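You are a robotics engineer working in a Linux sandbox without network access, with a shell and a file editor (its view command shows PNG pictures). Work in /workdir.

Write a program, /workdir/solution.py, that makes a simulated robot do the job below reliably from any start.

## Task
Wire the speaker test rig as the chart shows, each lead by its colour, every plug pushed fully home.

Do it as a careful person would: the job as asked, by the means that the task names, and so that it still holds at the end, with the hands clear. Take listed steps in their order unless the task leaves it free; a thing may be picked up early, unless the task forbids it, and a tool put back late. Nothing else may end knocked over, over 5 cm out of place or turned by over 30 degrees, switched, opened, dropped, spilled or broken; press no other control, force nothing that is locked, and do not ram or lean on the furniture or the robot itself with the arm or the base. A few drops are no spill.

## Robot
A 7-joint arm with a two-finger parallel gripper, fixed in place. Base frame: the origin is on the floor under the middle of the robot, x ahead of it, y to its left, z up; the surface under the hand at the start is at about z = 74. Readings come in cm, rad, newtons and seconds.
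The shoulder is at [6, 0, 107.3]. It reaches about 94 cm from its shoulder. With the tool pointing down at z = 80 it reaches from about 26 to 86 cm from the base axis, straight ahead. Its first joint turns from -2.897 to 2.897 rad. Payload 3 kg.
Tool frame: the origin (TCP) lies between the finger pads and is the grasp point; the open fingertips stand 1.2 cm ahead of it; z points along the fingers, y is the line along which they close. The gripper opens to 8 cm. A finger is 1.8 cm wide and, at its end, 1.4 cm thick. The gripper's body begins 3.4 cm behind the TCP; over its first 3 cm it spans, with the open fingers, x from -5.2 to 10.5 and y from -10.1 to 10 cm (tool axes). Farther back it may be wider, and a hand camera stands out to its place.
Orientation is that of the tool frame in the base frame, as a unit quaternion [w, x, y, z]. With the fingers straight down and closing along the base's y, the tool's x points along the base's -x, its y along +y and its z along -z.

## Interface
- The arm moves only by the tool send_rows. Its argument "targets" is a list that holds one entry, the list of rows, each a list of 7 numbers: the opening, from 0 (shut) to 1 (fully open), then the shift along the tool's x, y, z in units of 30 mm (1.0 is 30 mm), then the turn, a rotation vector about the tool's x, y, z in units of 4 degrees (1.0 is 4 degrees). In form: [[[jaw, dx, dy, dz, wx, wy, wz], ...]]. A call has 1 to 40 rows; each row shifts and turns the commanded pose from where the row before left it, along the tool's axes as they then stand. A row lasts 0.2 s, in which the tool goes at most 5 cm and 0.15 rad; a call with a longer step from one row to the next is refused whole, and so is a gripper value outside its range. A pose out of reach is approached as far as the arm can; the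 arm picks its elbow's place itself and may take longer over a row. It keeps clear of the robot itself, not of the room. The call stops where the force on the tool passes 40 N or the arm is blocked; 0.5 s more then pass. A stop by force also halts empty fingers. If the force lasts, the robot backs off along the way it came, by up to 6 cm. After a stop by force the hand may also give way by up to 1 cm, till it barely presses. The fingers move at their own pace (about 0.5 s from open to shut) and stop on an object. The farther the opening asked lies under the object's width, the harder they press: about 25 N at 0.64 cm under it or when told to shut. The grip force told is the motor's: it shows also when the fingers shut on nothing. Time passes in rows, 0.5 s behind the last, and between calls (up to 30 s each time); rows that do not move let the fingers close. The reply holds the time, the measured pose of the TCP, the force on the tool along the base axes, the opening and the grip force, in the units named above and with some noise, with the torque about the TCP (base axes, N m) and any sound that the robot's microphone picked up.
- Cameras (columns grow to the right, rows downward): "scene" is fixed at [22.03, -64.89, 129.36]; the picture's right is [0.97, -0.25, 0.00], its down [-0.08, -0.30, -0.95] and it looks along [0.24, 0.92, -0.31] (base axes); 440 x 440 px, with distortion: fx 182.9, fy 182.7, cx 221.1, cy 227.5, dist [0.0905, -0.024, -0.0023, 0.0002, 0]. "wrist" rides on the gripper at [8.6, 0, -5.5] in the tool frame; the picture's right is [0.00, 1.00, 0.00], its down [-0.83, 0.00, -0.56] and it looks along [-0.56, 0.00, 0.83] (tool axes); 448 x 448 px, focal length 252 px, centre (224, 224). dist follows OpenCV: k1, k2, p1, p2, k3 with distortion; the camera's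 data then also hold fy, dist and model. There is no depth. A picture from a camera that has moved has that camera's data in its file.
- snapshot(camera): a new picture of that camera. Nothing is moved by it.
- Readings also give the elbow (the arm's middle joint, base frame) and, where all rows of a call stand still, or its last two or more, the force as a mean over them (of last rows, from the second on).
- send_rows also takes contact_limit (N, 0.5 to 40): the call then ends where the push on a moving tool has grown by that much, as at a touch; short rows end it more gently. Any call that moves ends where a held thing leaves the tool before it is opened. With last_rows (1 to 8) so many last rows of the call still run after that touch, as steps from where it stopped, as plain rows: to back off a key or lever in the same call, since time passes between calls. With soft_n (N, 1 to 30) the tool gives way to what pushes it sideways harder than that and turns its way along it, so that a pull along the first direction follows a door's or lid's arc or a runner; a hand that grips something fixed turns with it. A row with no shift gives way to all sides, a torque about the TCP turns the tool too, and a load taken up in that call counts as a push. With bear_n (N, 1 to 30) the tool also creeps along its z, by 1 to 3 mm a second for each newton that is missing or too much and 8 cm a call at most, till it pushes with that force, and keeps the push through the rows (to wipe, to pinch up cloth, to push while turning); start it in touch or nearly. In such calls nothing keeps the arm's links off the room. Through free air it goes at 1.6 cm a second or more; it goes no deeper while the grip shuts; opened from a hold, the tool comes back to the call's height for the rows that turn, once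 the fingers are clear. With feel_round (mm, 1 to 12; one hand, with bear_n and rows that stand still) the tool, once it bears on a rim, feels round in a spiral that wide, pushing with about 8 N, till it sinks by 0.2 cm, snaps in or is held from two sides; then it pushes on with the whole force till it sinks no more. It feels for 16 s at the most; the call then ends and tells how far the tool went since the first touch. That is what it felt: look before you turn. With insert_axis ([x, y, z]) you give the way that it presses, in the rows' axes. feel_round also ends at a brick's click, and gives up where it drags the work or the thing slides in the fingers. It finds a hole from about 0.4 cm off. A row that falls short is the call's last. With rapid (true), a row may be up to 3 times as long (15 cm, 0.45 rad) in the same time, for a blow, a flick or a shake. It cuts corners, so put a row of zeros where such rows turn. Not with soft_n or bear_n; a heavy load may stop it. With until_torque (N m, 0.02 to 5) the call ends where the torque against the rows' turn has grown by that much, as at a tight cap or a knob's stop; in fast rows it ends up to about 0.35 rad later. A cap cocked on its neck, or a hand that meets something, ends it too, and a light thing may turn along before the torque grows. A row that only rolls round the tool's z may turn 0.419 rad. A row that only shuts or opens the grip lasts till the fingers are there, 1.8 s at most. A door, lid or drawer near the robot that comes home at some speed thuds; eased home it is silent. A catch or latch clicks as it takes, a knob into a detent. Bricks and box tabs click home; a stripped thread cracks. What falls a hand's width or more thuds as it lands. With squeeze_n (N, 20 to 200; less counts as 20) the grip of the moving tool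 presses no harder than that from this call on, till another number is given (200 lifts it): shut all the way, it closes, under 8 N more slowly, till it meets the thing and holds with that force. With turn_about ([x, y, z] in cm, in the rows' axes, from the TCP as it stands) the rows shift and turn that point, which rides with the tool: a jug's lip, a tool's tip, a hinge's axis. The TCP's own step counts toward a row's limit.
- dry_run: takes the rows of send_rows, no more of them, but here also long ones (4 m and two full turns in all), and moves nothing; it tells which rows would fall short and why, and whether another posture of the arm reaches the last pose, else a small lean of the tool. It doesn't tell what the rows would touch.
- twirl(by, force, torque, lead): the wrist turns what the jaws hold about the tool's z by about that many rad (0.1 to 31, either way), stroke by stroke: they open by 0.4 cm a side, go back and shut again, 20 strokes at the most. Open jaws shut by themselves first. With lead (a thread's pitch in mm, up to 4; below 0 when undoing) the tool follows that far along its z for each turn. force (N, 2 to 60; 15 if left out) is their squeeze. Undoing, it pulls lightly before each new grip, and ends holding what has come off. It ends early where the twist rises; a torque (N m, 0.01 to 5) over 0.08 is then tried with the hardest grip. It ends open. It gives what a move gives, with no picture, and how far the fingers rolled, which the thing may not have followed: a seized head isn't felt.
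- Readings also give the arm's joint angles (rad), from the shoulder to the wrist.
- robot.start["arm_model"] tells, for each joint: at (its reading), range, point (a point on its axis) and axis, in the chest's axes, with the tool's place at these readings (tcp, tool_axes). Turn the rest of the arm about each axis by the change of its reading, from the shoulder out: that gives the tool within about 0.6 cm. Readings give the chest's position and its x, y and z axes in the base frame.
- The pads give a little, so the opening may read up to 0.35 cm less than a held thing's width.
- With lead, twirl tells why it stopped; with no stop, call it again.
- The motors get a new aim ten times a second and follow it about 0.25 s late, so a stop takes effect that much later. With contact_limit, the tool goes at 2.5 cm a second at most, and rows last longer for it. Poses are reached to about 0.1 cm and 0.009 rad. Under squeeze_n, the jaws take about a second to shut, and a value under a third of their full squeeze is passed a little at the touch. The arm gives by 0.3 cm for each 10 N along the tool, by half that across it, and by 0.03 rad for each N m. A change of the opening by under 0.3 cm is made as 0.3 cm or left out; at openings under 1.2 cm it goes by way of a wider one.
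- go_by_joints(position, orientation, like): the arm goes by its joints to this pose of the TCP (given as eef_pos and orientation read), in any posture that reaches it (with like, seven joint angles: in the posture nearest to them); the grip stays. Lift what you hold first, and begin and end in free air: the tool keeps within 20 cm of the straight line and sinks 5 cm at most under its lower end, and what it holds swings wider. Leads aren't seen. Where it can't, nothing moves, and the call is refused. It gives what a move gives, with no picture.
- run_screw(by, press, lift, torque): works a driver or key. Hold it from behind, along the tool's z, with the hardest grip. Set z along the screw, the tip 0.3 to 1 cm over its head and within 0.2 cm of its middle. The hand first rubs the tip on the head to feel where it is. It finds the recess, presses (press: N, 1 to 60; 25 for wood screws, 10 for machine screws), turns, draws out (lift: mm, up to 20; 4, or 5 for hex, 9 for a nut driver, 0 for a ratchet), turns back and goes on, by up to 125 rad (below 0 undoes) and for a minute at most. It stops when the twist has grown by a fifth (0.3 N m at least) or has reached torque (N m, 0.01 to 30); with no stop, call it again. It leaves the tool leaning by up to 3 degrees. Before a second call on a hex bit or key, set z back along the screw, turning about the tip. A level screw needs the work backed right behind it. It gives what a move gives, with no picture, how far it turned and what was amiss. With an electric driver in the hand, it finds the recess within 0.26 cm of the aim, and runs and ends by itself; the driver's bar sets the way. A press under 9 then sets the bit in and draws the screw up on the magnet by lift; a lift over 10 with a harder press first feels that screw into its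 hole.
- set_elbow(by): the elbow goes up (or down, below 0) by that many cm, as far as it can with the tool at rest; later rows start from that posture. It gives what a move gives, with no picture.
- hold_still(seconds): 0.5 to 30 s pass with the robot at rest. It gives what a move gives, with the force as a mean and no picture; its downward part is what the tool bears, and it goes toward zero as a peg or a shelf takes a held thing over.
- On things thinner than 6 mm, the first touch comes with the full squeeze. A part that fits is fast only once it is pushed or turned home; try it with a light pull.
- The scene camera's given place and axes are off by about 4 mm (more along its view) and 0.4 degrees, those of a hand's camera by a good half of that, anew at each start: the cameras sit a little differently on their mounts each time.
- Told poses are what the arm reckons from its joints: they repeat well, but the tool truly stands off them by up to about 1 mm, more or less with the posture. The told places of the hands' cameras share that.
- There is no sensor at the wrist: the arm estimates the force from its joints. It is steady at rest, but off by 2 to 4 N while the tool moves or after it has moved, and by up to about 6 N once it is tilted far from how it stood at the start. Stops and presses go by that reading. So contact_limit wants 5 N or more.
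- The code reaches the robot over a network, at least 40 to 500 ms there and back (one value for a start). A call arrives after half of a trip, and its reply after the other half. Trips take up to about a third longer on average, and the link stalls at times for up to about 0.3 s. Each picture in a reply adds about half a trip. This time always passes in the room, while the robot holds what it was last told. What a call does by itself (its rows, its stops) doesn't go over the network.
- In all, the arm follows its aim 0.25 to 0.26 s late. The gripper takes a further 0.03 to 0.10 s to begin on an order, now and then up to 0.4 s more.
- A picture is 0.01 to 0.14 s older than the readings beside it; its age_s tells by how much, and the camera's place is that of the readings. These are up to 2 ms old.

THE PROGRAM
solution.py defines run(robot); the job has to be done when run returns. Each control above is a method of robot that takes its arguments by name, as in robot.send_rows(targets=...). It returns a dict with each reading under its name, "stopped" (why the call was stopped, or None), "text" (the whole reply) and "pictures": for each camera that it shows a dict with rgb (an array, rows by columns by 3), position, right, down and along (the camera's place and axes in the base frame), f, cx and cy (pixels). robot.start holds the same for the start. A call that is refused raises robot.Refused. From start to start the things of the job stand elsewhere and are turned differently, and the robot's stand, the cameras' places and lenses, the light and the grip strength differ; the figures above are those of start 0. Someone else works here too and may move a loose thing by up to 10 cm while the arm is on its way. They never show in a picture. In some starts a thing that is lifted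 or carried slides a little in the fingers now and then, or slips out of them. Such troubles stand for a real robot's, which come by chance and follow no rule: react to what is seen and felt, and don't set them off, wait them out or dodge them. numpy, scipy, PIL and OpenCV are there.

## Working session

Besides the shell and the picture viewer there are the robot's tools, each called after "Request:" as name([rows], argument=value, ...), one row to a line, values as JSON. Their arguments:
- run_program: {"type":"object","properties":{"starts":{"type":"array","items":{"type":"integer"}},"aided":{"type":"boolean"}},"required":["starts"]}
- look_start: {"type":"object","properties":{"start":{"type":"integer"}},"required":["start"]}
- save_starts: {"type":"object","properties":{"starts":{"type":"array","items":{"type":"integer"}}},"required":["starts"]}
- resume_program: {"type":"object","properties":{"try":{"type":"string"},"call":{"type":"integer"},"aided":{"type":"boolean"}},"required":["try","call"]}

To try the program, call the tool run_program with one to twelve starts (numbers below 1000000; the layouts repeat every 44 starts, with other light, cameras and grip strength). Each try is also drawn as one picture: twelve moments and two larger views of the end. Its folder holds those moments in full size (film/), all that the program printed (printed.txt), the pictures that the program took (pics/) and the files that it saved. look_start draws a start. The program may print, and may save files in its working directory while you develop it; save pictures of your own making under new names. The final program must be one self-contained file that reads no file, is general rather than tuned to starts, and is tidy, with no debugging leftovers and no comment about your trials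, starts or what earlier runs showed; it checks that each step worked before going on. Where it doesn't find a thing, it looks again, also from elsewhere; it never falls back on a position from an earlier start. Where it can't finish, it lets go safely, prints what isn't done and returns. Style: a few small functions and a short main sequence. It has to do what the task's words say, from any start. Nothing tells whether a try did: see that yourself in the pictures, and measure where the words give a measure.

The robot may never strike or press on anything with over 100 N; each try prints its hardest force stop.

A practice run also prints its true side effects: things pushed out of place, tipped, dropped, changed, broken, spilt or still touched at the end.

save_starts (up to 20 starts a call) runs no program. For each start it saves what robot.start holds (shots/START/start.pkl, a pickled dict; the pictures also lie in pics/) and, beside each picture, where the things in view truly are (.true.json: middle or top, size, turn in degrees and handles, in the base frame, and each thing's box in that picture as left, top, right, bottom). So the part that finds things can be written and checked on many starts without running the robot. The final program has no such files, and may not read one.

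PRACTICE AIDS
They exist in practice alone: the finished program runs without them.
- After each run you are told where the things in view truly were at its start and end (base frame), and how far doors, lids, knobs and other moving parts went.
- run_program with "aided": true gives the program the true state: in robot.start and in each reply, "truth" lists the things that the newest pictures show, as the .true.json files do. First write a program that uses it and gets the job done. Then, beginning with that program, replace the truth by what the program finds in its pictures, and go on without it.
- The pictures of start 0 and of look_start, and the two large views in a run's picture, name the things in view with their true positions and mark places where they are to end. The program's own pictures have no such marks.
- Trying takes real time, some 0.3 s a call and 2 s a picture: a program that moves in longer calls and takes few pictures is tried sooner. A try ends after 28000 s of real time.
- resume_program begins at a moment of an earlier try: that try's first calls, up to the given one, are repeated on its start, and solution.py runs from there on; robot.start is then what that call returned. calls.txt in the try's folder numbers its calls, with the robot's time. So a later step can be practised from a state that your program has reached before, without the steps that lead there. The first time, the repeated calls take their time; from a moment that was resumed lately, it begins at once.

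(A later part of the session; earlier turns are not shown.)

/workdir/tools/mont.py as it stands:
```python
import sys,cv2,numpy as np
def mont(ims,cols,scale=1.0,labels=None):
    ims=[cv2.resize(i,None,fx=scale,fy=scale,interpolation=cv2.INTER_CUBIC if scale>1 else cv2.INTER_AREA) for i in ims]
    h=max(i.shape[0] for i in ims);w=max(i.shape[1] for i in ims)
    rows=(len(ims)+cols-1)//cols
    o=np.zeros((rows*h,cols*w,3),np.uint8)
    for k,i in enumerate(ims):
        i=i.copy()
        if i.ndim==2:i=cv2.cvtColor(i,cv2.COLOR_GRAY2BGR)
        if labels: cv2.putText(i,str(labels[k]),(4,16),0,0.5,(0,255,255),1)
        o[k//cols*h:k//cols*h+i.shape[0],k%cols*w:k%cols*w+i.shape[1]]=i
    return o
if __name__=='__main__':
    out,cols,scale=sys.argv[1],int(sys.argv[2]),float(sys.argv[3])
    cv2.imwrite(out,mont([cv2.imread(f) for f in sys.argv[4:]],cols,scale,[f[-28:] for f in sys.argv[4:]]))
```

View /workdir/v/wrist0.png

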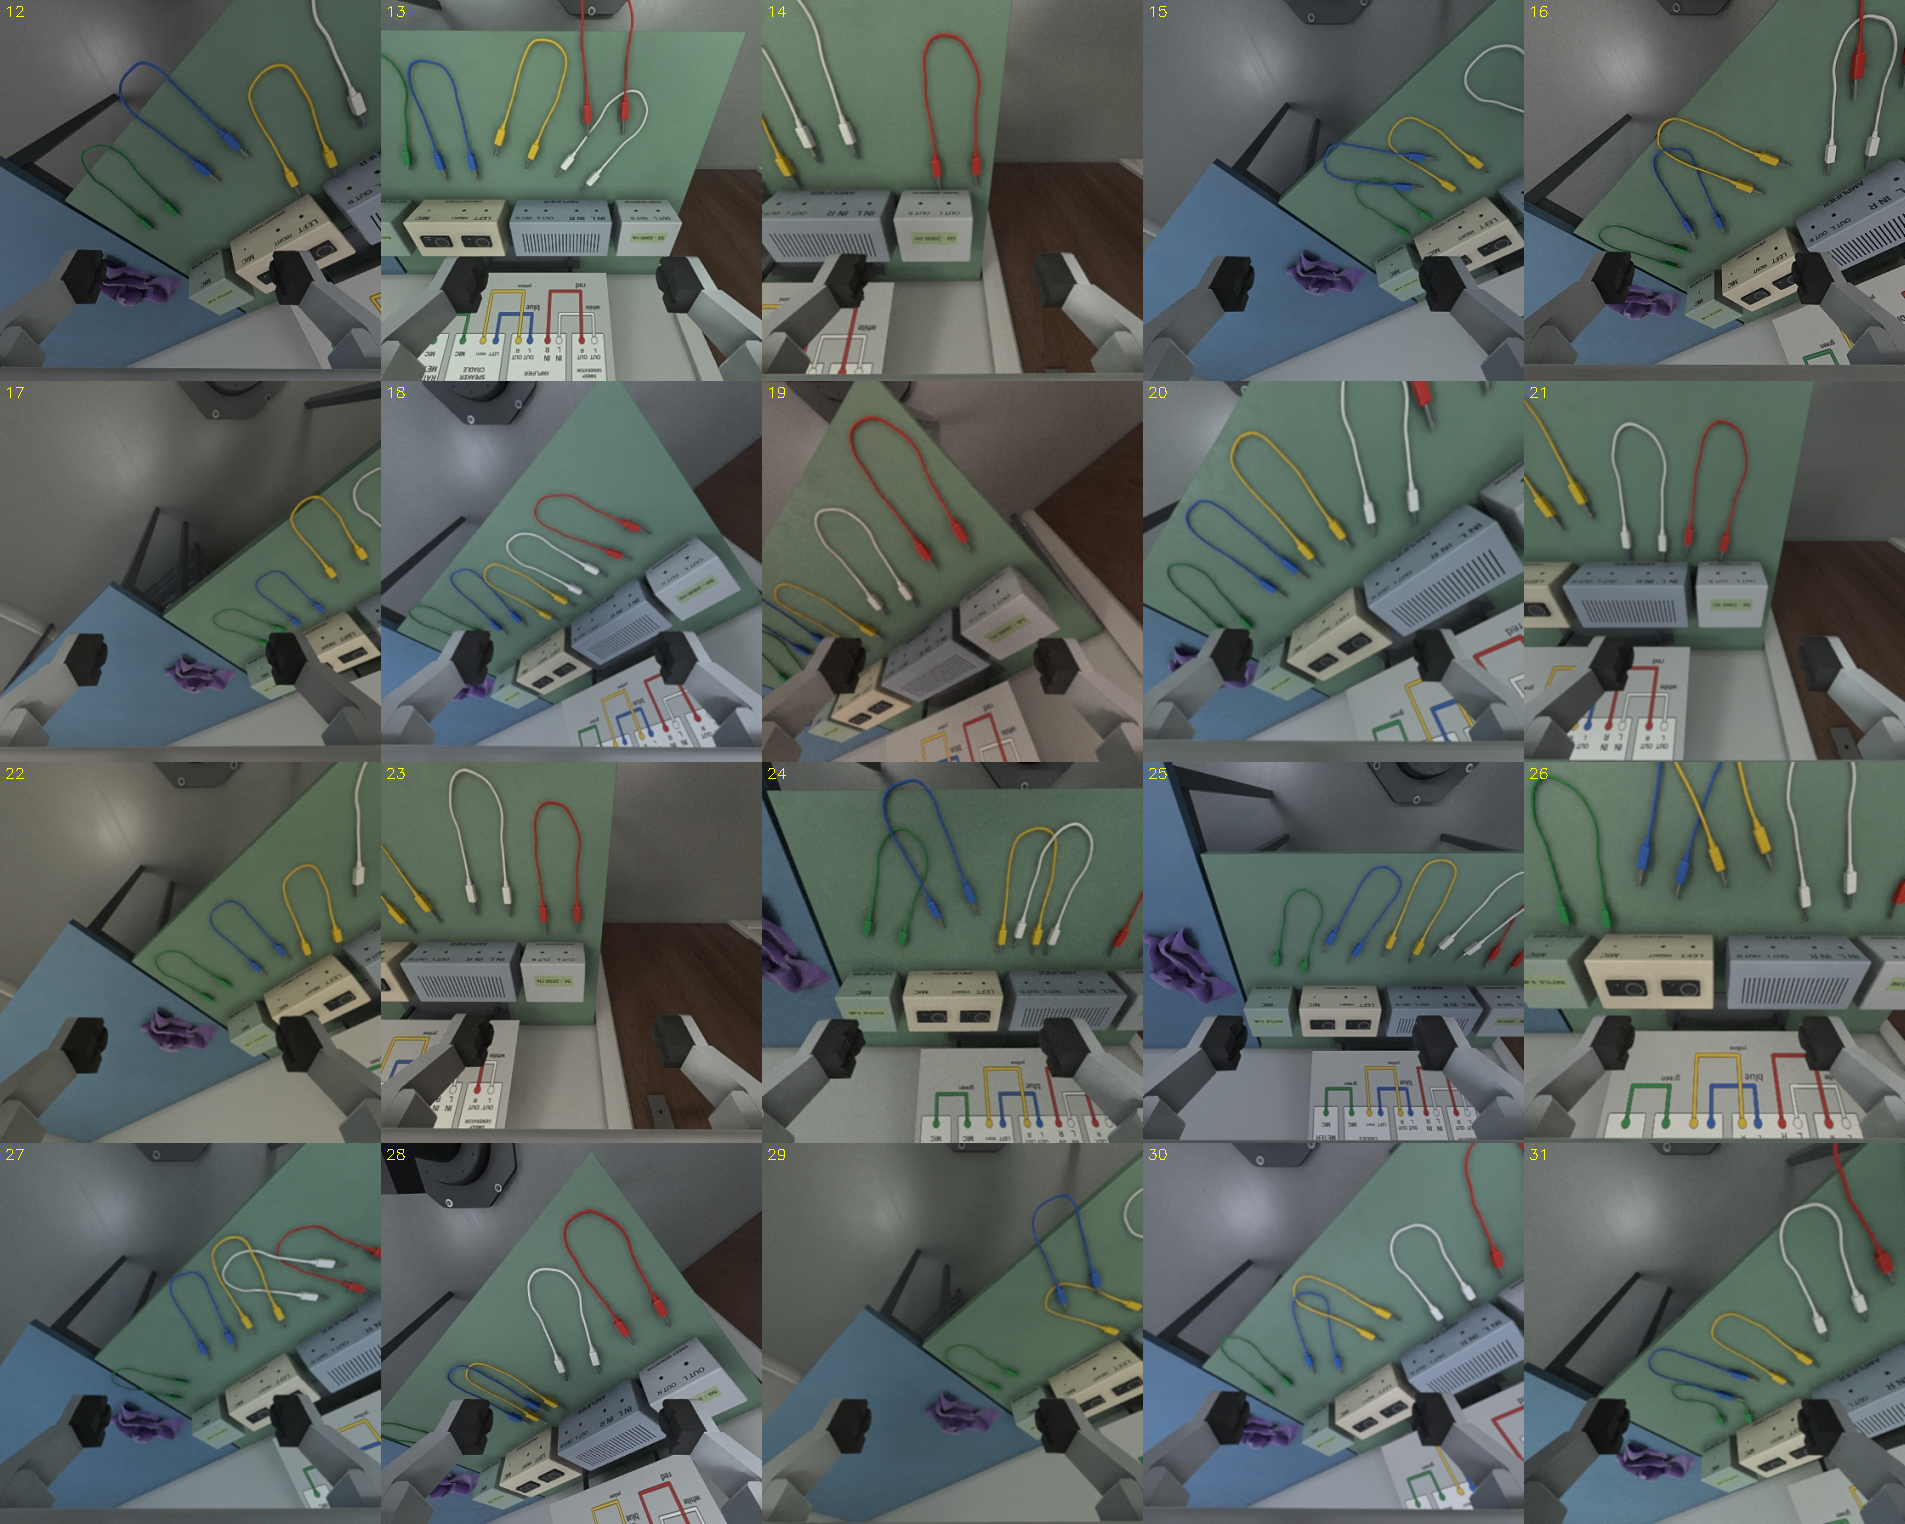

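View /workdir/v/wrist1.png

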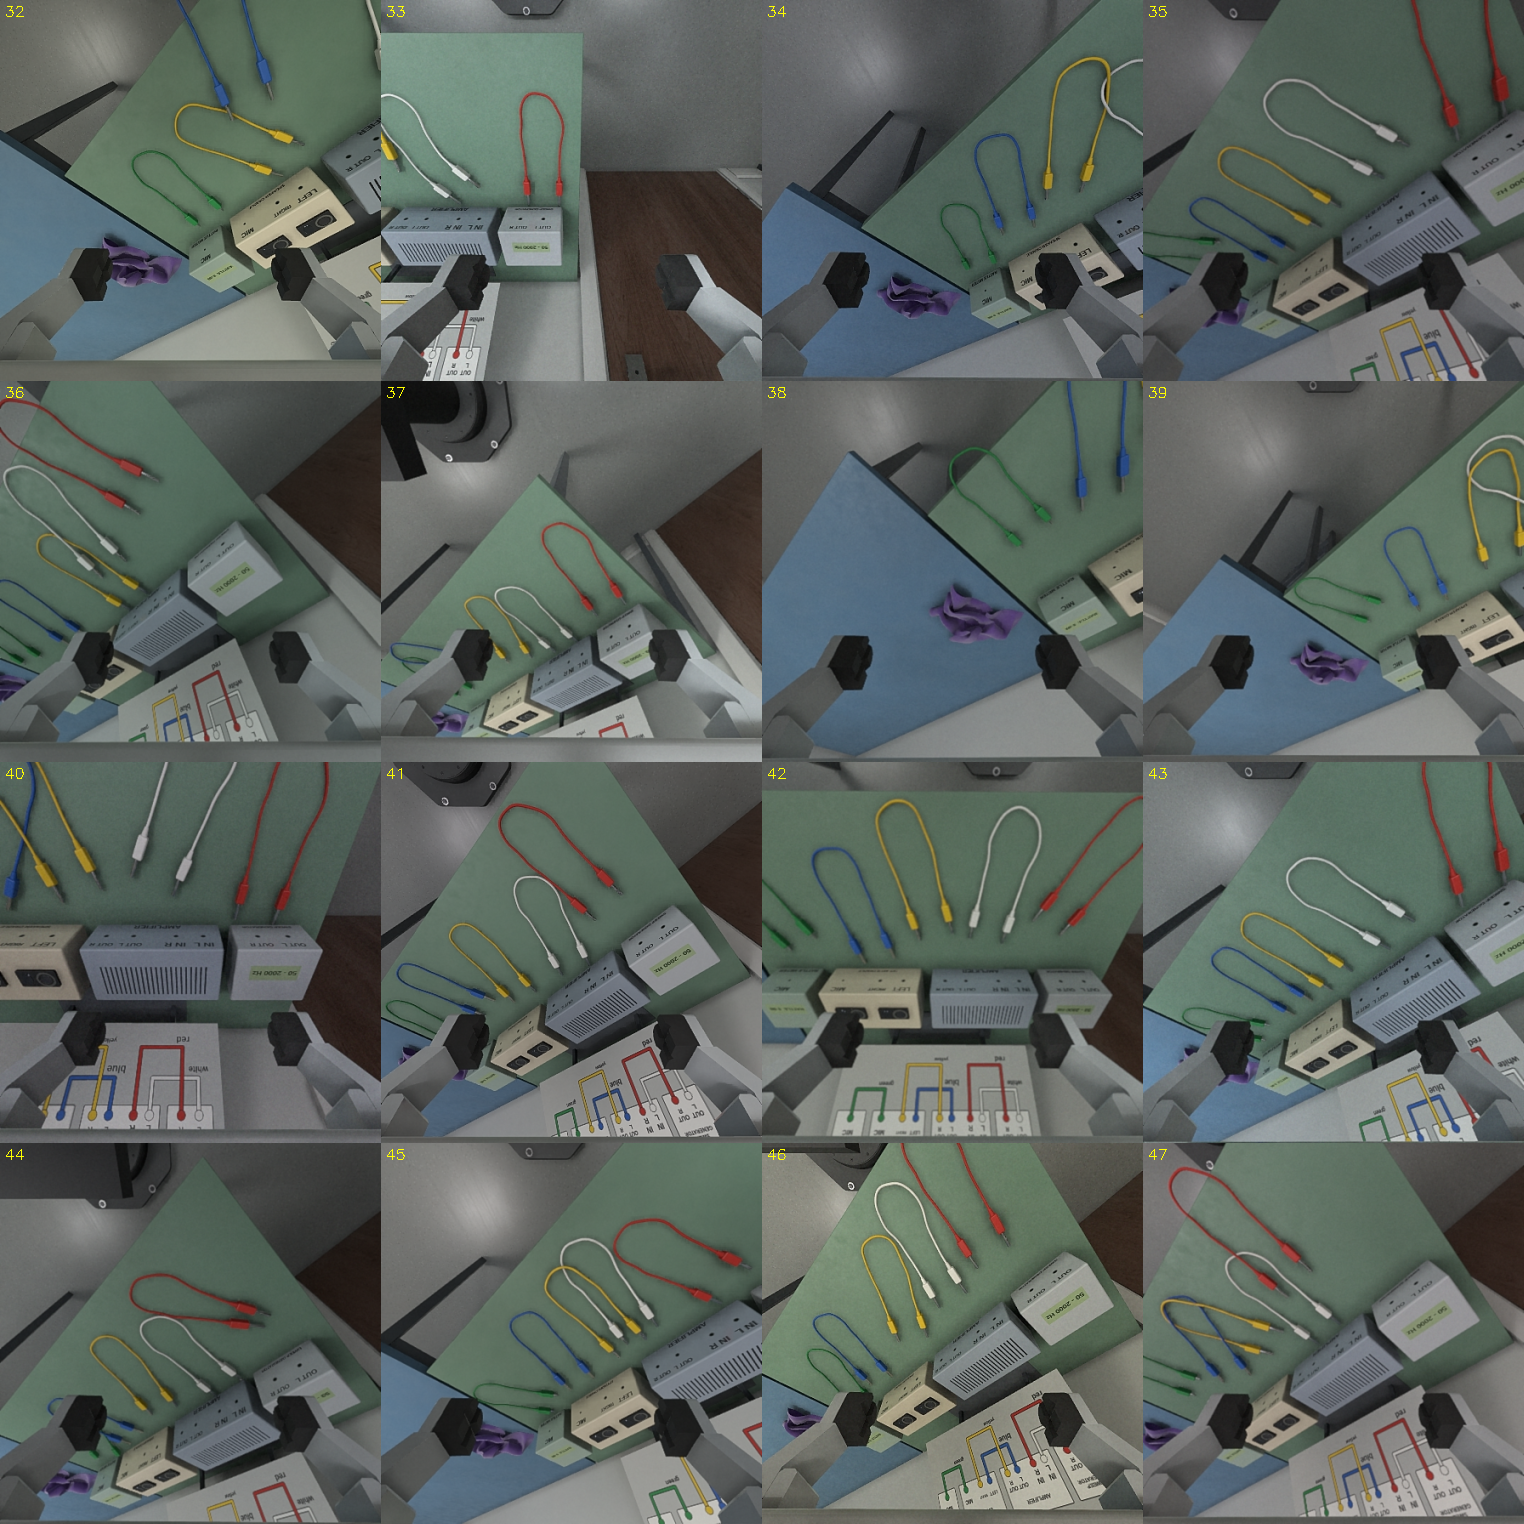

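```bash
cd /workdir; python3 - <<'E'
import json
for s in [9,13,42]:
  print(s)
  for t in json.load(open(f'shots/{s}/pics/000_wrist.true.json'))['things']:
    if 'plug' in t['name']: print(t['name'],t['centre'],t['size'],t['yaw'])
E
cat > tools/base.py <<'E'
import numpy as np, cv2, pickle, os, sys, time
from scipy.spatial.transform import Rotation as Rot

def rot_of(r):
    w,x,y,z=r['orientation']; return Rot.from_quat([x,y,z,w]).as_matrix()
def tool_rot(yaw,tilt=0.0,roll=0.0):
    """yaw: heading of 'ahead' (deg); tilt: fingers lean ahead (deg)"""
    return Rot.from_euler('ZYX',[yaw,-tilt,roll],degrees=True).as_matrix()@np.diag([-1.,1,-1])
class Arm:
    def __init__(s,robot):
        s.robot=robot; s.r=robot.start; s.jaw=1.0; s.log=[]
    @property
    def p(s): return np.array(s.r['eef_pos'],float)
    @property
    def R(s): return rot_of(s.r)
    def rows(s,p,R,jaw,step=4.5,turn=0.13,p0=None,R0=None):
        p0=s.p if p0 is None else p0; R0=s.R if R0 is None else R0
        w=Rot.from_matrix(R0.T@R).as_rotvec(); d=np.asarray(p,float)-p0
        n=int(max(1,np.ceil(np.linalg.norm(d)/step),np.ceil(np.linalg.norm(w)/turn)))
        out=[]
        for i in range(n):
            Ri=R0@Rot.from_rotvec(w*i/n).as_matrix()
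            out.append([jaw,*(Ri.T@d/n/3.0),*(np.degrees(w/n)/4)])
        return [[float(v) for v in r] for r in out]
    def send(s,rows,**k):
        s.r=s.robot.send_rows(targets=[rows],**k); return s.r
    def go(s,p,R=None,jaw=None,step=4.5,turn=0.13,**k):
        if jaw is not None: s.jaw=jaw
        R=s.R if R is None else R
        rows=s.rows(p,R,s.jaw,step,turn)
        for i in range(0,len(rows),40): s.send(rows[i:i+40],**k)
        return s.r
    def snap(s,cam='wrist',tag=''):
        r=s.robot.snapshot(camera=cam); pic=r['pictures'][cam]
        s.log.append(dict(tag=tag,cam=cam,pic=pic,r={k:v for k,v in s.r.items() if k!='pictures'}))
        return pic
    def save(s): pickle.dump(s.log,open('log.pkl','wb'))
E
cat tools/base.py > solution.py; cat >> solution.py <<'E'
def run(robot):
    a=Arm(robot); print(os.getcwd(), os.path.exists('/workdir/tools/base.py'))
    for p,R in [((52,-20,100),tool_rot(0,0)),((52,-20,100),tool_rot(0,30)),((56,-20,108),tool_rot(0,40)),
                ((55,0,88),tool_rot(0,20)),((55,-15,88),tool_rot(0,20)),((55,-30,88),tool_rot(0,20)),((55,-45,88),tool_rot(0,20))]:
        r=a.go(p,R); print(r['text'], list(r.keys()), list(r['pictures'].keys())); a.snap()
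    print(robot.snapshot(camera='wrist')['text'])
    a.save()
E
```

```text
9
white plug [52.0, -15.9, 74.7] [1.4, 1.4, 7.6] -65.0
white plug [54.9, -22.3, 74.7] [1.4, 1.4, 7.6] -65.0
red plug [49.8, 0.9, 74.7] [1.4, 1.4, 7.6] -102.0
red plug [48.4, -5.9, 74.7] [1.4, 1.4, 7.6] -102.0
blue plug [41.0, -39.5, 74.7] [1.4, 1.4, 7.6] -70.0
blue plug [43.2, -46.2, 74.7] [1.4, 1.4, 7.6] -68.0
yellow plug [51.1, -29.8, 74.7] [1.4, 1.4, 7.6] -70.0
yellow plug [53.4, -36.4, 74.7] [1.4, 1.4, 7.6] -70.0
green plug [52.1, -42.5, 74.7] [1.4, 1.4, 6.0] -79.0
green plug [53.5, -49.3, 74.7] [1.4, 1.4, 6.0] -79.0
13
white plug [58.5, -4.4, 74.7] [1.4, 1.4, 7.6] -126.0
white plug [54.4, -10.1, 74.7] [1.4, 1.4, 7.6] -126.0
red plug [43.8, 1.3, 74.7] [1.4, 1.4, 7.6] -85.0
red plug [44.4, -5.7, 74.7] [1.4, 1.4, 7.6] -85.0
blue plug [54.6, -29.9, 74.7] [1.4, 1.4, 7.6] -90.0
blue plug [54.6, -36.9, 74.7] [1.4, 1.4, 7.6] -90.0
yellow plug [52.0, -17.0, 74.7] [1.4, 1.4, 7.6] -116.0
yellow plug [48.9, -23.3, 74.7] [1.4, 1.4, 7.6] -116.0
green plug [52.8, -43.4, 74.7] [1.4, 1.4, 6.0] -108.0
42
white plug [53.1, -6.4, 74.7] [1.4, 1.4, 7.6] -100.0
white plug [51.9, -13.3, 74.7] [1.4, 1.4, 7.6] -100.0
red plug [51.4, 6.4, 74.7] [1.4, 1.4, 7.6] -117.0
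red plug [48.2, 0.1, 74.7] [1.4, 1.4, 7.6] -117.0
blue plug [57.0, -31.1, 74.7] [1.4, 1.4, 7.6] -78.0
blue plug [58.5, -37.9, 74.7] [1.4, 1.4, 7.6] -78.0
yellow plug [50.7, -18.3, 74.7] [1.4, 1.4, 7.6] -76.0
yellow plug [52.4, -25.1, 74.7] [1.4, 1.4, 7.6] -76.0
green plug [53.2, -47.2, 74.7] [1.4, 1.4, 6.0] -63.0
green plug [56.3, -53.4, 74.7] [1.4, 1.4, 6.0] -63.0
```

Request:
run_program(starts=[9])

```text
start 9: the program ran to its end; ended at 12 s after 15 calls; force stops 0; side effects: none; picture: runs/005_start9/film.png
truly, at the start (base frame, cm): white lead middle [42.2, -24.3, 74.3]; white plug middle [52.0, -15.9, 74.7], turned -65.0 degrees; white plug middle [54.9, -22.3, 74.7], turned -65.0 degrees; red lead middle [37.0, 0.1, 74.3]; red plug middle [49.8, 0.9, 74.7], turned -102.0 degrees; red plug middle [48.4, -5.9, 74.7], turned -102.0 degrees; blue lead middle [30.5, -47.1, 74.4]; blue plug middle [41.0, -39.5, 74.7], turned -70.0 degrees; blue plug middle [43.2, -46.2, 74.7], turned -68.0 degrees; yellow lead middle [40.6, -37.3, 74.3]; yellow plug middle [51.1, -29.8, 74.7], turned -70.0 degrees; yellow plug middle [53.4, -36.4, 74.7], turned -70.0 degrees; green lead middle [41.4, -48.1, 74.3]; green plug middle [52.1, -42.5, 74.7], turned -79.0 degrees; green plug middle [53.5, -49.3, 74.7], turned -79.0 degrees
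truly, at the end (base frame, cm): white lead middle [42.2, -24.3, 74.3]; white plug middle [52.0, -15.9, 74.7], turned -65.0 degrees; white plug middle [54.9, -22.3, 74.7], turned -65.0 degrees; red lead middle [37.0, 0.1, 74.3]; red plug middle [49.8, 0.9, 74.7], turned -102.0 degrees; red plug middle [48.4, -5.9, 74.7], turned -102.0 degrees; blue lead middle [30.5, -47.1, 74.4]; blue plug middle [41.0, -39.5, 74.7], turned -70.0 degrees; blue plug middle [43.2, -46.2, 74.7], turned -68.0 degrees; yellow lead middle [40.6, -37.3, 74.3]; yellow plug middle [51.1, -29.8, 74.7], turned -70.0 degrees; yellow plug middle [53.4, -36.4, 74.7], turned -70.0 degrees; green lead middle [41.4, -48.1, 74.3]; green plug middle [52.1, -42.5, 74.7], turned -79.0 degrees; green plug middle [53.5, -49.3, 74.7], turned -79.0 degrees; purple cloth middle [52.5, -84.0, 75.4], its own corners [[40.8, -78.9, 75.2], [43.0, -89.9, 74.1], [57.6, -93.8, 74.1], [61.4, -72.9, 74.1]], 34% lying open
53, 2.62, 0.522, 0.03, -0.405]
elbow: [18.6, 2.98, 137.3]
joints allow a turn about the tool's z of: [2.967, -4.538]
chest position: [-0.0, -0.01, 107.3]
chest axes: [[1.0, 0.0001, 0.0], [-0.0001, 1.0, 0.0], [0.0, 0.0, 1.0]] ['stopped', 'text', 'time_s', 'eef_pos', 'orientation', 'contact_force', 'wrist_torque', 'opening', 'grasp_force', 'joint angles', 'elbow', "joints allow a turn about the tool's z of", 'chest position', 'chest axes', 'pictures'] []
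time_s: 7.7
eef_pos: [54.97, -14.99, 88.01]
orientation: [0.174, 0.001, 0.985, 0.001]
contact_force: [0.7, 2.8, 0.4]
wrist_torque: [-0.21, 0.02, -0.07]
opening: 7.99
grasp_force: 0.0
joint angles: [-0.017, 0.188, -0.192, 2.508, 0.789, 0.148, -0.963]
elbow: [19.9, -1.8, 136.83]
joints allow a turn about the tool's z of: [3.316, -4.189]
chest position: [-0.0, -0.0, 107.3]
chest axes: [[1.0, -0.0001, 0.0], [0.0001, 1.0, -0.0001], [0.0, 0.0001, 1.0]] ['stopped', 'text', 'time_s', 'eef_pos', 'orientation', 'contact_force', 'wrist_torque', 'opening', 'grasp_force', 'joint angles', 'elbow', "joints allow a turn about the tool's z of", 'chest position', 'chest axes', 'pictures'] []
time_s: 9.2
eef_pos: [54.99, -30.13, 88.05]
orientation: [0.173, 0.001, 0.985, 0.001]
contact_force: [1.2, -0.6, -1.9]
wrist_torque: [0.06, 0.06, -0.11]
opening: 7.99
grasp_force: 0.0
joint angles: [-0.223, 0.328, -0.297, 2.271, 0.827, 0.353, -1.244]
elbow: [22.69, -6.3, 134.69]
joints allow a turn about the tool's z of: [3.491, -3.84]
chest position: [0.01, -0.02, 107.3]
chest axes: [[1.0, 0.0, -0.0001], [0.0, 1.0, 0.0001], [0.0001, -0.0001, 1.0]] ['stopped', 'text', 'time_s', 'eef_pos', 'orientation', 'contact_force', 'wrist_torque', 'opening', 'grasp_force', 'joint angles', 'elbow', "joints allow a turn about the tool's z of", 'chest position', 'chest axes', 'pictures'] []
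time_s: 11.4
eef_pos: [55.05, -44.85, 88.02]
orientation: [0.174, 0.002, 0.985, 0.0]
contact_force: [0.8, 0.8, 0.2]
wrist_torque: [-0.2, 0.12, -0.2]
opening: 7.99
grasp_force: 0.0
joint angles: [-0.445, 0.546, -0.333, 1.913, 0.785, 0.572, -1.349]
elbow: [25.69, -12.41, 130.3]
joints allow a turn about the tool's z of: [3.665, -3.491]
chest position: [-0.0, -0.01, 107.3]
chest axes: [[1.0, 0.0, 0.0], [0.0, 1.0, 0.0], [0.0, 0.0, 1.0]] ['stopped', 'text', 'time_s', 'eef_pos', 'orientation', 'contact_force', 'wrist_torque', 'opening', 'grasp_force', 'joint angles', 'elbow', "joints allow a turn about the tool's z of", 'chest position', 'chest axes', 'pictures'] []
taken
```

```bash
cd /workdir; ls -R runs/005_start9; head -40 runs/005_start9/printed.txt | cut -c1-200; grep -E "eef_pos|orient" runs/005_start9/printed.txt; cat runs/005_start9/calls.txt; python3 - <<'E'
import pickle,cv2,sys
sys.path.insert(0,'tools')
from mont import mont
L=pickle.load(open('runs/005_start9/log.pkl','rb'))
cv2.imwrite('v/a.png',mont([l['pic']['rgb'][::-1,::-1,::-1] for l in L[1:]],3,1.4,list(range(1,9))))
E
```

```text
runs/005_start9:
calls.txt
film
film.png
log.pkl
pics
printed.txt
solution.py

runs/005_start9/film:
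00_0s.png
01_0s.png
02_6s.png
03_6s.png
04_6s.png
05_6s.png
06_11s.png
07_11s.png
08_11s.png
09_11s.png
10_12s.png
11_12s.png

runs/005_start9/pics:
000_scene.json
000_scene.png
000_wrist.json
000_wrist.png
002_wrist.json
002_wrist.png
004_wrist.json
004_wrist.png
006_wrist.json
006_wrist.png
009_wrist.json
009_wrist.png
011_wrist.json
011_wrist.png
013_wrist.json
013_wrist.png
016_wrist.json
016_wrist.png
017_wrist.json
017_wrist.png
/workdir/runs/005_start9 True
time_s: 1.2
eef_pos: [52.05, -20.06, 99.99]
orientation: [-0.002, 0.0, 1.0, 0.0]
contact_force: [-1.1, 0.2, 0.3]
wrist_torque: [-0.14, -0.19, -0.16]
opening: 7.99
grasp_force: 0.0
joint angles: [0.143, -0.052, -0.552, 2.318, -0.037, 0.873, -0.384]
elbow: [11.91, -3.49, 139.21]
joints allow a turn about the tool's z of: [2.443, -3.142]
chest position: [0.01, -0.01, 107.3]
chest axes: [[1.0, 0.0, -0.0001], [0.0, 1.0, 0.0], [0.0001, 0.0, 1.0]] ['stopped', 'text', 'time_s', 'eef_pos', 'orientation', 'contact_force', 'wrist_torque', 'opening', 'grasp_force', 'joint angles'
time_s: 2.9
eef_pos: [51.99, -19.97, 100.01]
orientation: [0.261, 0.0, 0.965, 0.001]
contact_force: [1.6, 1.6, -1.0]
wrist_torque: [-0.12, 0.09, -0.21]
opening: 7.99
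grasp_force: 0.1
joint angles: [0.305, -0.22, -0.714, 2.641, 0.367, 0.199, -0.778]
elbow: [6.79, -5.41, 139.49]
joints allow a turn about the tool's z of: [3.142, -4.014]
chest position: [-0.0, -0.01, 107.3]
chest axes: [[1.0, 0.0, 0.0], [0.0, 1.0, 0.0], [0.0, 0.0, 1.0]] ['stopped', 'text', 'time_s', 'eef_pos', 'orientation', 'contact_force', 'wrist_torque', 'opening', 'grasp_force', 'joint angles', 'elbo
time_s: 4.0
eef_pos: [55.97, -19.94, 108.07]
orientation: [0.342, -0.001, 0.94, 0.0]
contact_force: [1.1, 0.6, -1.9]
wrist_torque: [-0.15, 0.09, -0.19]
opening: 7.99
grasp_force: 0.1
joint angles: [0.321, -0.298, -0.688, 2.546, 0.38, 0.19, -0.761]
elbow: [4.61, -6.0, 139.42]
joints allow a turn about the tool's z of: [3.142, -4.014]
chest position: [0.01, -0.01, 107.3]
chest axes: [[1.0, 0.0, -0.0001], [0.0, 1.0, 0.0], [0.0001, 0.0, 1.0]] ['stopped', 'text', 'time_s', 'eef_pos', 'orientation', 'contact_force', 'wrist_torque', 'opening', 'grasp_force', 'joint angles'
time_s: 6.2
eef_pos: [55.0, 0.01, 87.88]
orientation: [0.174, -0.001, 0.985, -0.001]
eef_pos: [52.05, -20.06, 99.99]
orientation: [-0.002, 0.0, 1.0, 0.0]
chest axes: [[1.0, 0.0, -0.0001], [0.0, 1.0, 0.0], [0.0001, 0.0, 1.0]] ['stopped', 'text', 'time_s', 'eef_pos', 'orientation', 'contact_force', 'wrist_torque', 'opening', 'grasp_force', 'joint angles', 'elbow', "joints allow a turn about the tool's z of", 'chest position', 'chest axes', 'pictures'] []
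eef_pos: [51.99, -19.97, 100.01]
orientation: [0.261, 0.0, 0.965, 0.001]
chest axes: [[1.0, 0.0, 0.0], [0.0, 1.0, 0.0], [0.0, 0.0, 1.0]] ['stopped', 'text', 'time_s', 'eef_pos', 'orientation', 'contact_force', 'wrist_torque', 'opening', 'grasp_force', 'joint angles', 'elbow', "joints allow a turn about the tool's z of", 'chest position', 'chest axes', 'pictures'] []
eef_pos: [55.97, -19.94, 108.07]
orientation: [0.342, -0.001, 0.94, 0.0]
chest axes: [[1.0, 0.0, -0.0001], [0.0, 1.0, 0.0], [0.0001, 0.0, 1.0]] ['stopped', 'text', 'time_s', 'eef_pos', 'orientation', 'contact_force', 'wrist_torque', 'opening', 'grasp_force', 'joint angles', 'elbow', "joints allow a turn about the tool's z of", 'chest position', 'chest axes', 'pictures'] []
eef_pos: [55.0, 0.01, 87.88]
orientation: [0.174, -0.001, 0.985, -0.001]
chest axes: [[1.0, 0.0001, 0.0], [-0.0001, 1.0, 0.0], [0.0, 0.0, 1.0]] ['stopped', 'text', 'time_s', 'eef_pos', 'orientation', 'contact_force', 'wrist_torque', 'opening', 'grasp_force', 'joint angles', 'elbow', "joints allow a turn about the tool's z of", 'chest position', 'chest axes', 'pictures'] []
eef_pos: [54.97, -14.99, 88.01]
orientation: [0.174, 0.001, 0.985, 0.001]
chest axes: [[1.0, -0.0001, 0.0], [0.0001, 1.0, -0.0001], [0.0, 0.0001, 1.0]] ['stopped', 'text', 'time_s', 'eef_pos', 'orientation', 'contact_force', 'wrist_torque', 'opening', 'grasp_force', 'joint angles', 'elbow', "joints allow a turn about the tool's z of", 'chest position', 'chest axes', 'pictures'] []
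eef_pos: [54.99, -30.13, 88.05]
orientation: [0.173, 0.001, 0.985, 0.001]
chest axes: [[1.0, 0.0, -0.0001], [0.0, 1.0, 0.0001], [0.0001, -0.0001, 1.0]] ['stopped', 'text', 'time_s', 'eef_pos', 'orientation', 'contact_force', 'wrist_torque', 'opening', 'grasp_force', 'joint angles', 'elbow', "joints allow a turn about the tool's z of", 'chest position', 'chest axes', 'pictures'] []
eef_pos: [55.05, -44.85, 88.02]
orientation: [0.174, 0.002, 0.985, 0.0]
chest axes: [[1.0, 0.0, 0.0], [0.0, 1.0, 0.0], [0.0, 0.0, 1.0]] ['stopped', 'text', 'time_s', 'eef_pos', 'orientation', 'contact_force', 'wrist_torque', 'opening', 'grasp_force', 'joint angles', 'elbow', "joints allow a turn about the tool's z of", 'chest position', 'chest axes', 'pictures'] []
1 1.2 s send_rows
2 1.2 s snapshot
3 2.9 s send_rows
4 3.0 s snapshot
5 4.0 s send_rows
6 4.1 s snapshot
7 6.2 s send_rows
8 6.3 s snapshot
9 7.7 s send_rows
10 7.8 s snapshot
11 9.2 s send_rows
12 9.3 s snapshot
13 11.4 s send_rows
14 11.5 s snapshot
15 11.7 s snapshot
```

View /workdir/v/a.png

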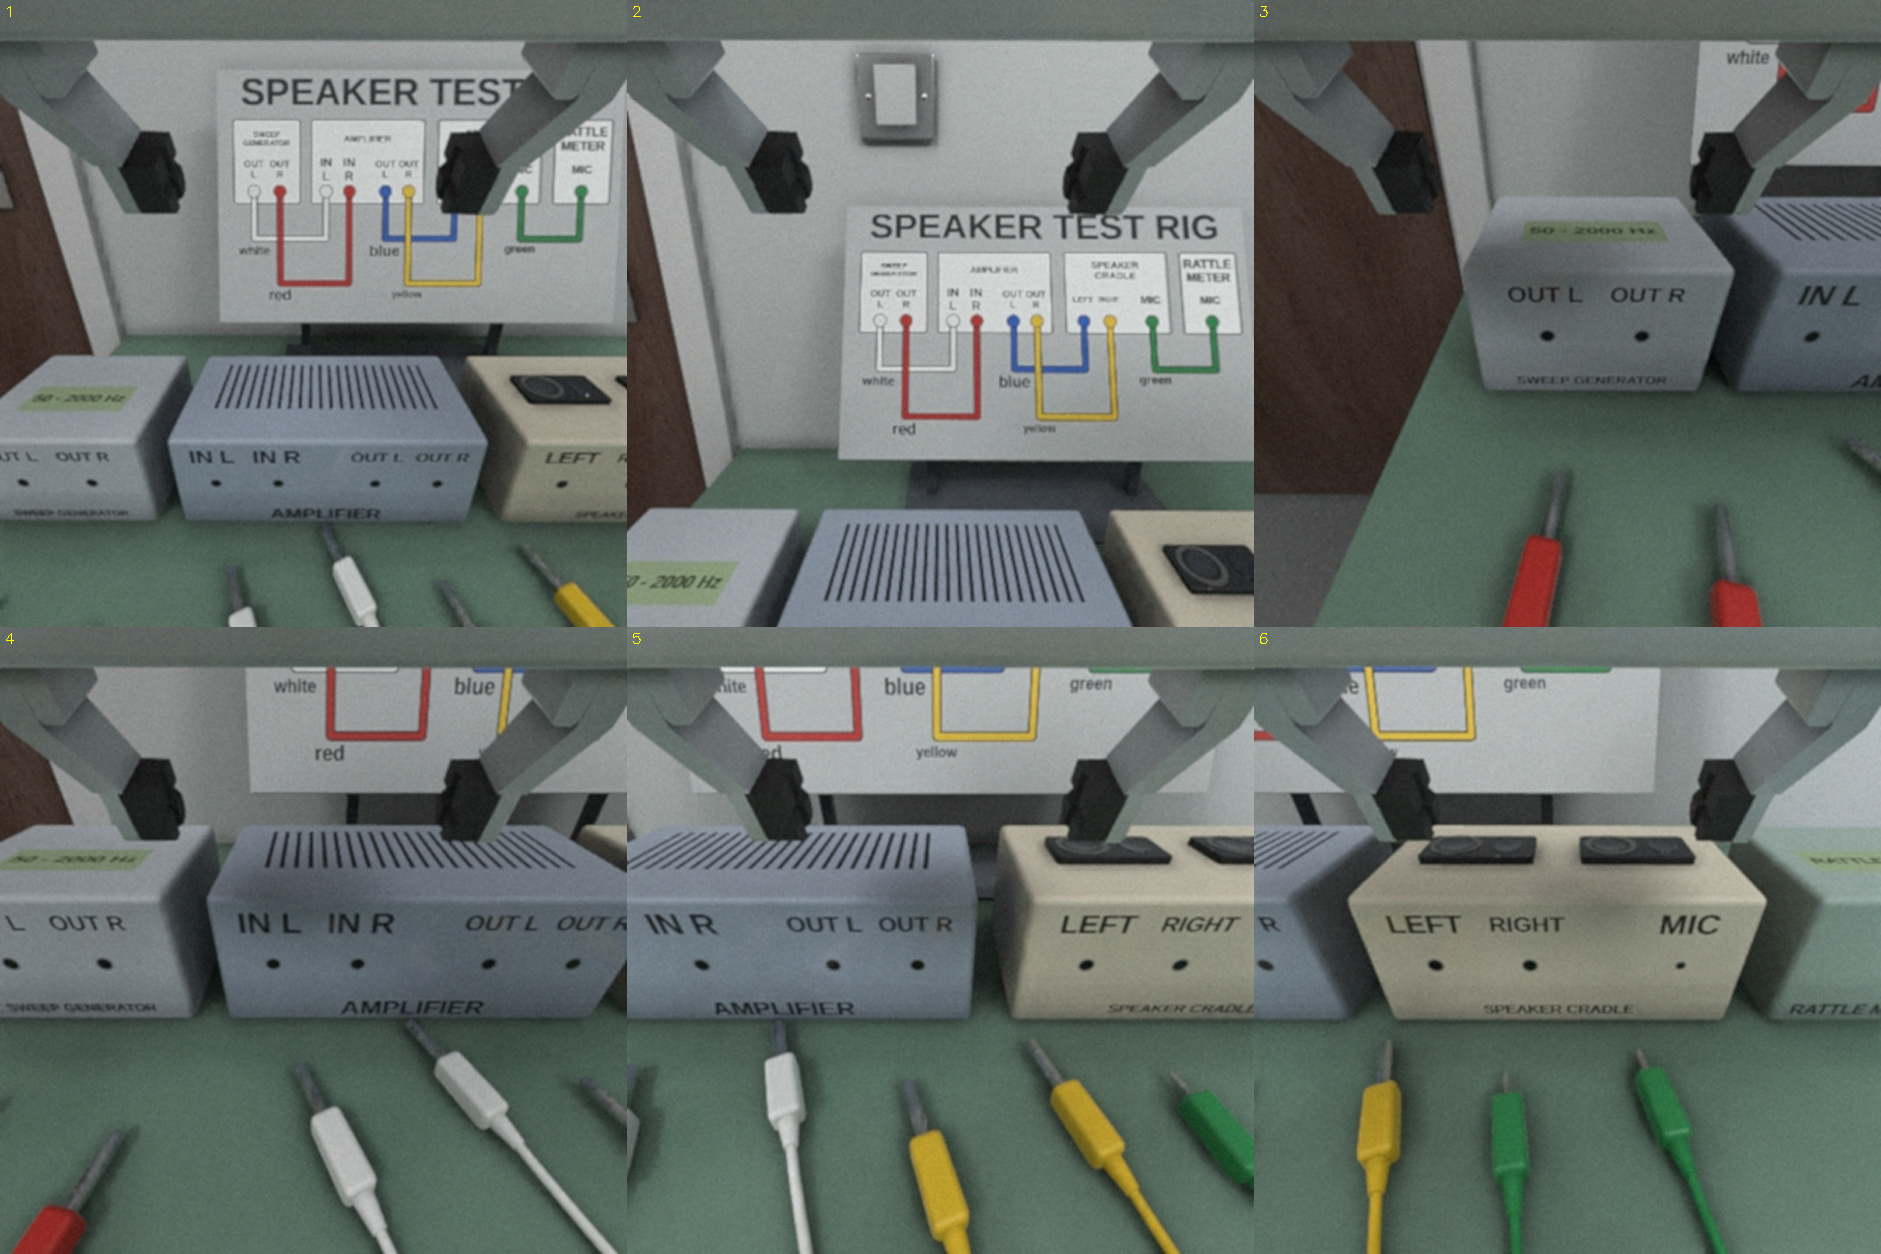

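```bash
cd /workdir; cat > tools/geo.py <<'E'
import numpy as np
def ray(pic,uv):
    uv=np.asarray(uv,float)
    d=pic['along']+((uv[...,0:1]-pic['cx'])*pic['right']+(uv[...,1:2]-pic['cy'])*pic['down'])/pic['f']
    return d/np.linalg.norm(d,axis=-1,keepdims=True)
def proj(pic,P):
    d=np.asarray(P,float)-pic['position']; z=d@pic['along']
    return np.stack([pic['cx']+pic['f']*(d@pic['right'])/z,pic['cy']+pic['f']*(d@pic['down'])/z],-1)
def plane(pic,uv,n,c):
    d=ray(pic,uv); n=np.asarray(n,float); t=(c-pic['position']@n)/(d@n)
    return pic['position']+d*np.asarray(t)[...,None]
def tri(obs):
    A=np.zeros((3,3));b=np.zeros(3)
    for pic,uv in obs:
        d=ray(pic,uv);M=np.eye(3)-np.outer(d,d);A+=M;b+=M@pic['position']
    return np.linalg.solve(A,b)
E
python3 - <<'E'
import pickle,cv2,sys,numpy as np
sys.path.insert(0,'tools')
from geo import *
L=pickle.load(open('runs/005_start9/log.pkl','rb'))
P=[l['pic'] for l in L]
def uv(k,x,y):  # montage coords -> pixel
    x-=((k-1)%3)*627;y-=((k-1)//3)*627
    return (P[k],np.array([447-((x+.5)/1.4-.5),447-((y+.5)/1.4-.5)]))
S={'s0':[(3,1547,336),(4,11,964),(1,23,483)],'s1':[(3,1641,336),(4,105,964),(1,92,483)],'s2':[(3,1812,337),(4,273,964),(1,216,483)],
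's3':[(4,357,964),(5,702,965),(1,278,483)],'s4':[(4,489,964),(5,833,965),(1,375,483)],'s5':[(4,573,964),(5,917,965),(6,1266,965)],
's6':[(5,1086,965),(6,1435,965)],'s7':[(5,1180,965),(6,1530,965)],'ampTL':[(3,1738,268),(4,210,900),(1,170,440)],'crTL':[(5,997,900),(6,1350,900)],'crBL':[(5,1012,1018),(6,1397,1019)],'crBackL':[(5,1002,826),(6,1412,826)],
'chartBL':[(1,220,322),(2,838,460),(4,251,791)],'chartTL':[(1,216,70),(2,847,207)]}
for k,v in S.items(): print(k,tri([uv(*a) for a in v]).round(2))
for a in [(6,1680,965),(6,1765,900),(3,1463,268),(3,1733,268),(5,977,900)]:print(a,plane(*uv(*a),[1,0,0],63.1).round(2))
print({k:v for k,v in P[3].items() if k!='rgb'})
E
```

```text
s0 [59.53  1.18 78.24]
s1 [59.54 -3.82 78.22]
s2 [ 59.46 -12.85  78.24]
s3 [ 59.52 -17.34  78.22]
s4 [ 59.42 -24.37  78.28]
s5 [ 59.44 -28.87  78.24]
s6 [ 59.45 -37.84  78.24]
s7 [ 59.44 -42.87  78.22]
ampTL [61.66 -9.24 80.81]
crTL [ 61.77 -33.15  80.88]
crBL [ 59.73 -34.46  73.76]
crBackL [ 69.09 -34.35  82.51]
chartBL [75.4  -9.95 83.31]
chartTL [ 85.8   -9.86 107.44]
(6, 1680, 965) [ 63.1  -52.39  75.15]
(6, 1765, 900) [ 63.1  -56.44  80.08]
(3, 1463, 268) [63.1   6.11 80.32]
(3, 1733, 268) [63.1  -9.51 80.31]
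(5, 977, 900) [ 63.1  -32.24  80.12]
{'position': array([45.06,  0.13, 90.17]), 'right': array([1.e-04, 1.e+00, 1.e-04]), 'down': array([ 5.853e-01, -1.000e-04,  8.108e-01]), 'along': array([ 8.108e-01, -1.000e-04, -5.853e-01]), 'f': 251.8, 'cx': 224.0, 'cy': 224.0, 'age_s': 0.041}
```

View /workdir/runs/005_start9/film.png

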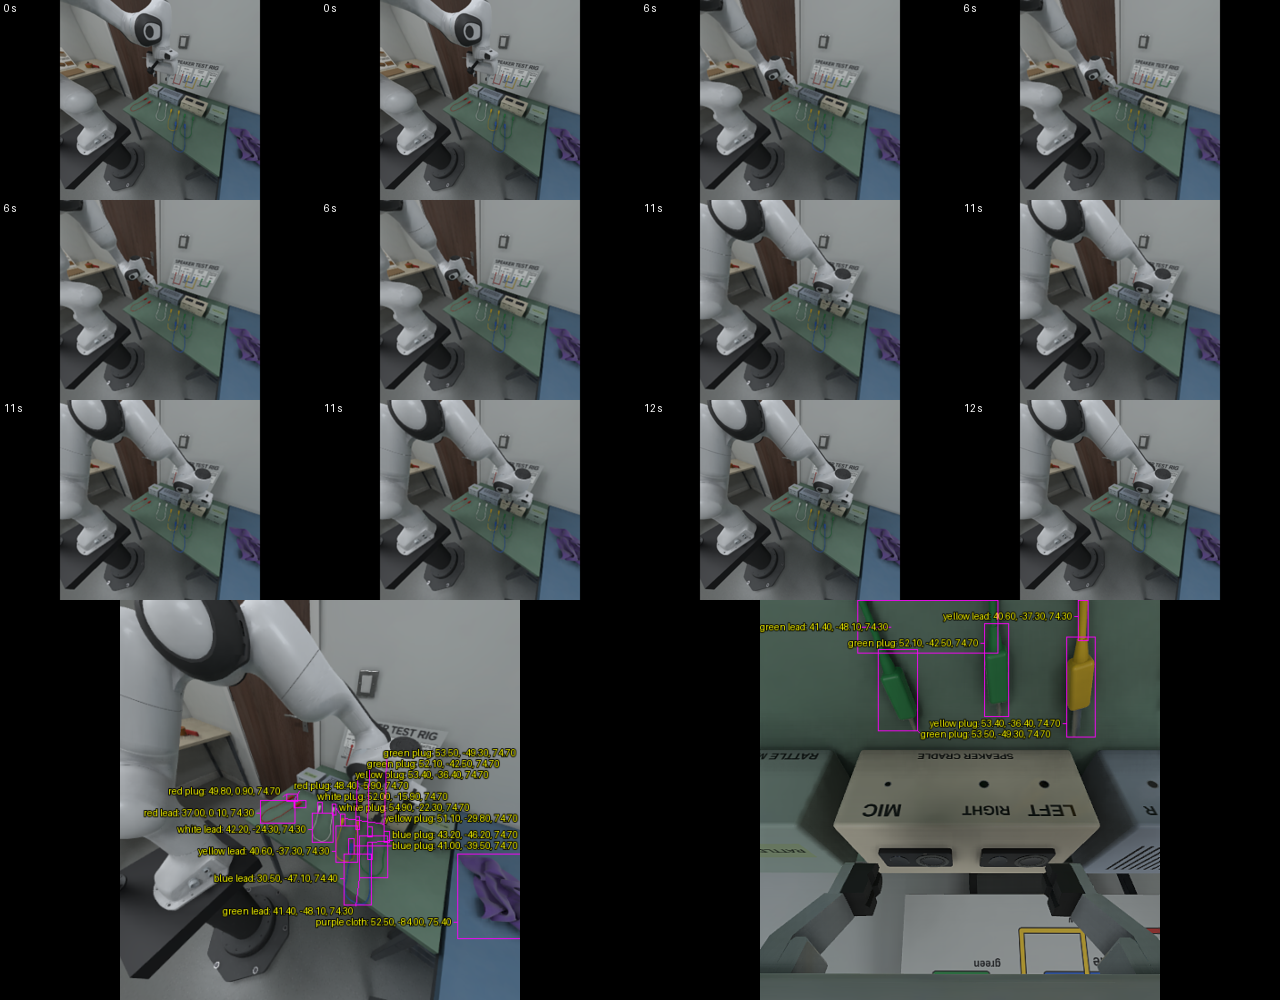

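```bash
cd /workdir; cat tools/base.py > solution.py; cat >> solution.py <<'E'
def show(t,r): print(t,r['eef_pos'],r['orientation'],'F',r['contact_force'],r['opening'],r['stopped'])
def run(robot):
    a=Arm(robot)
    a.go((28,-36,118),tool_rot(30,0)); a.snap('scene')
    a.go((28,-36,118),tool_rot(-60,0)); a.snap('scene')
    a.go((48,-11,95),tool_rot(0,0),jaw=0.0); a.snap()
    for i in range(3): show('zero',a.send([[0,0,0,0,0,0,0]]))
    for tilt,z in [(0,75.6),(0,78.8),(0,79.6),(10,75.6),(10,78.8),(18,75.6)]:
        R=tool_rot(0,tilt)
        a.go((50,-11,85),R); show('pre',a.go((50,-11,z),R))
        r=a.go((59,-11,z),R,step=0.3,contact_limit=6); show(f'touch {tilt} {z}',r)
        print(r['text'].split('\n')[0:2])
        a.go((50,-11,z),R)
    for tilt in [0,10,20,25,30]:
        R=tool_rot(0,tilt)
        a.go((50,-11,85),R); a.go((50,-11,78),R)
        r=a.go((50,-11,74.5),R,step=0.15,contact_limit=6); show(f'down {tilt}',r)
        a.go((50,-11,85),R)
    R=tool_rot(0,0)
    a.go((61,-11,87),R); show('top',a.go((61,-11,81),R,step=0.2,contact_limit=6)); a.go((58,-11,90),R)
    a.go((52,-50,92),tool_rot(0,10),jaw=1); a.snap()
    a.save()
E
```

```text
(no output)
```

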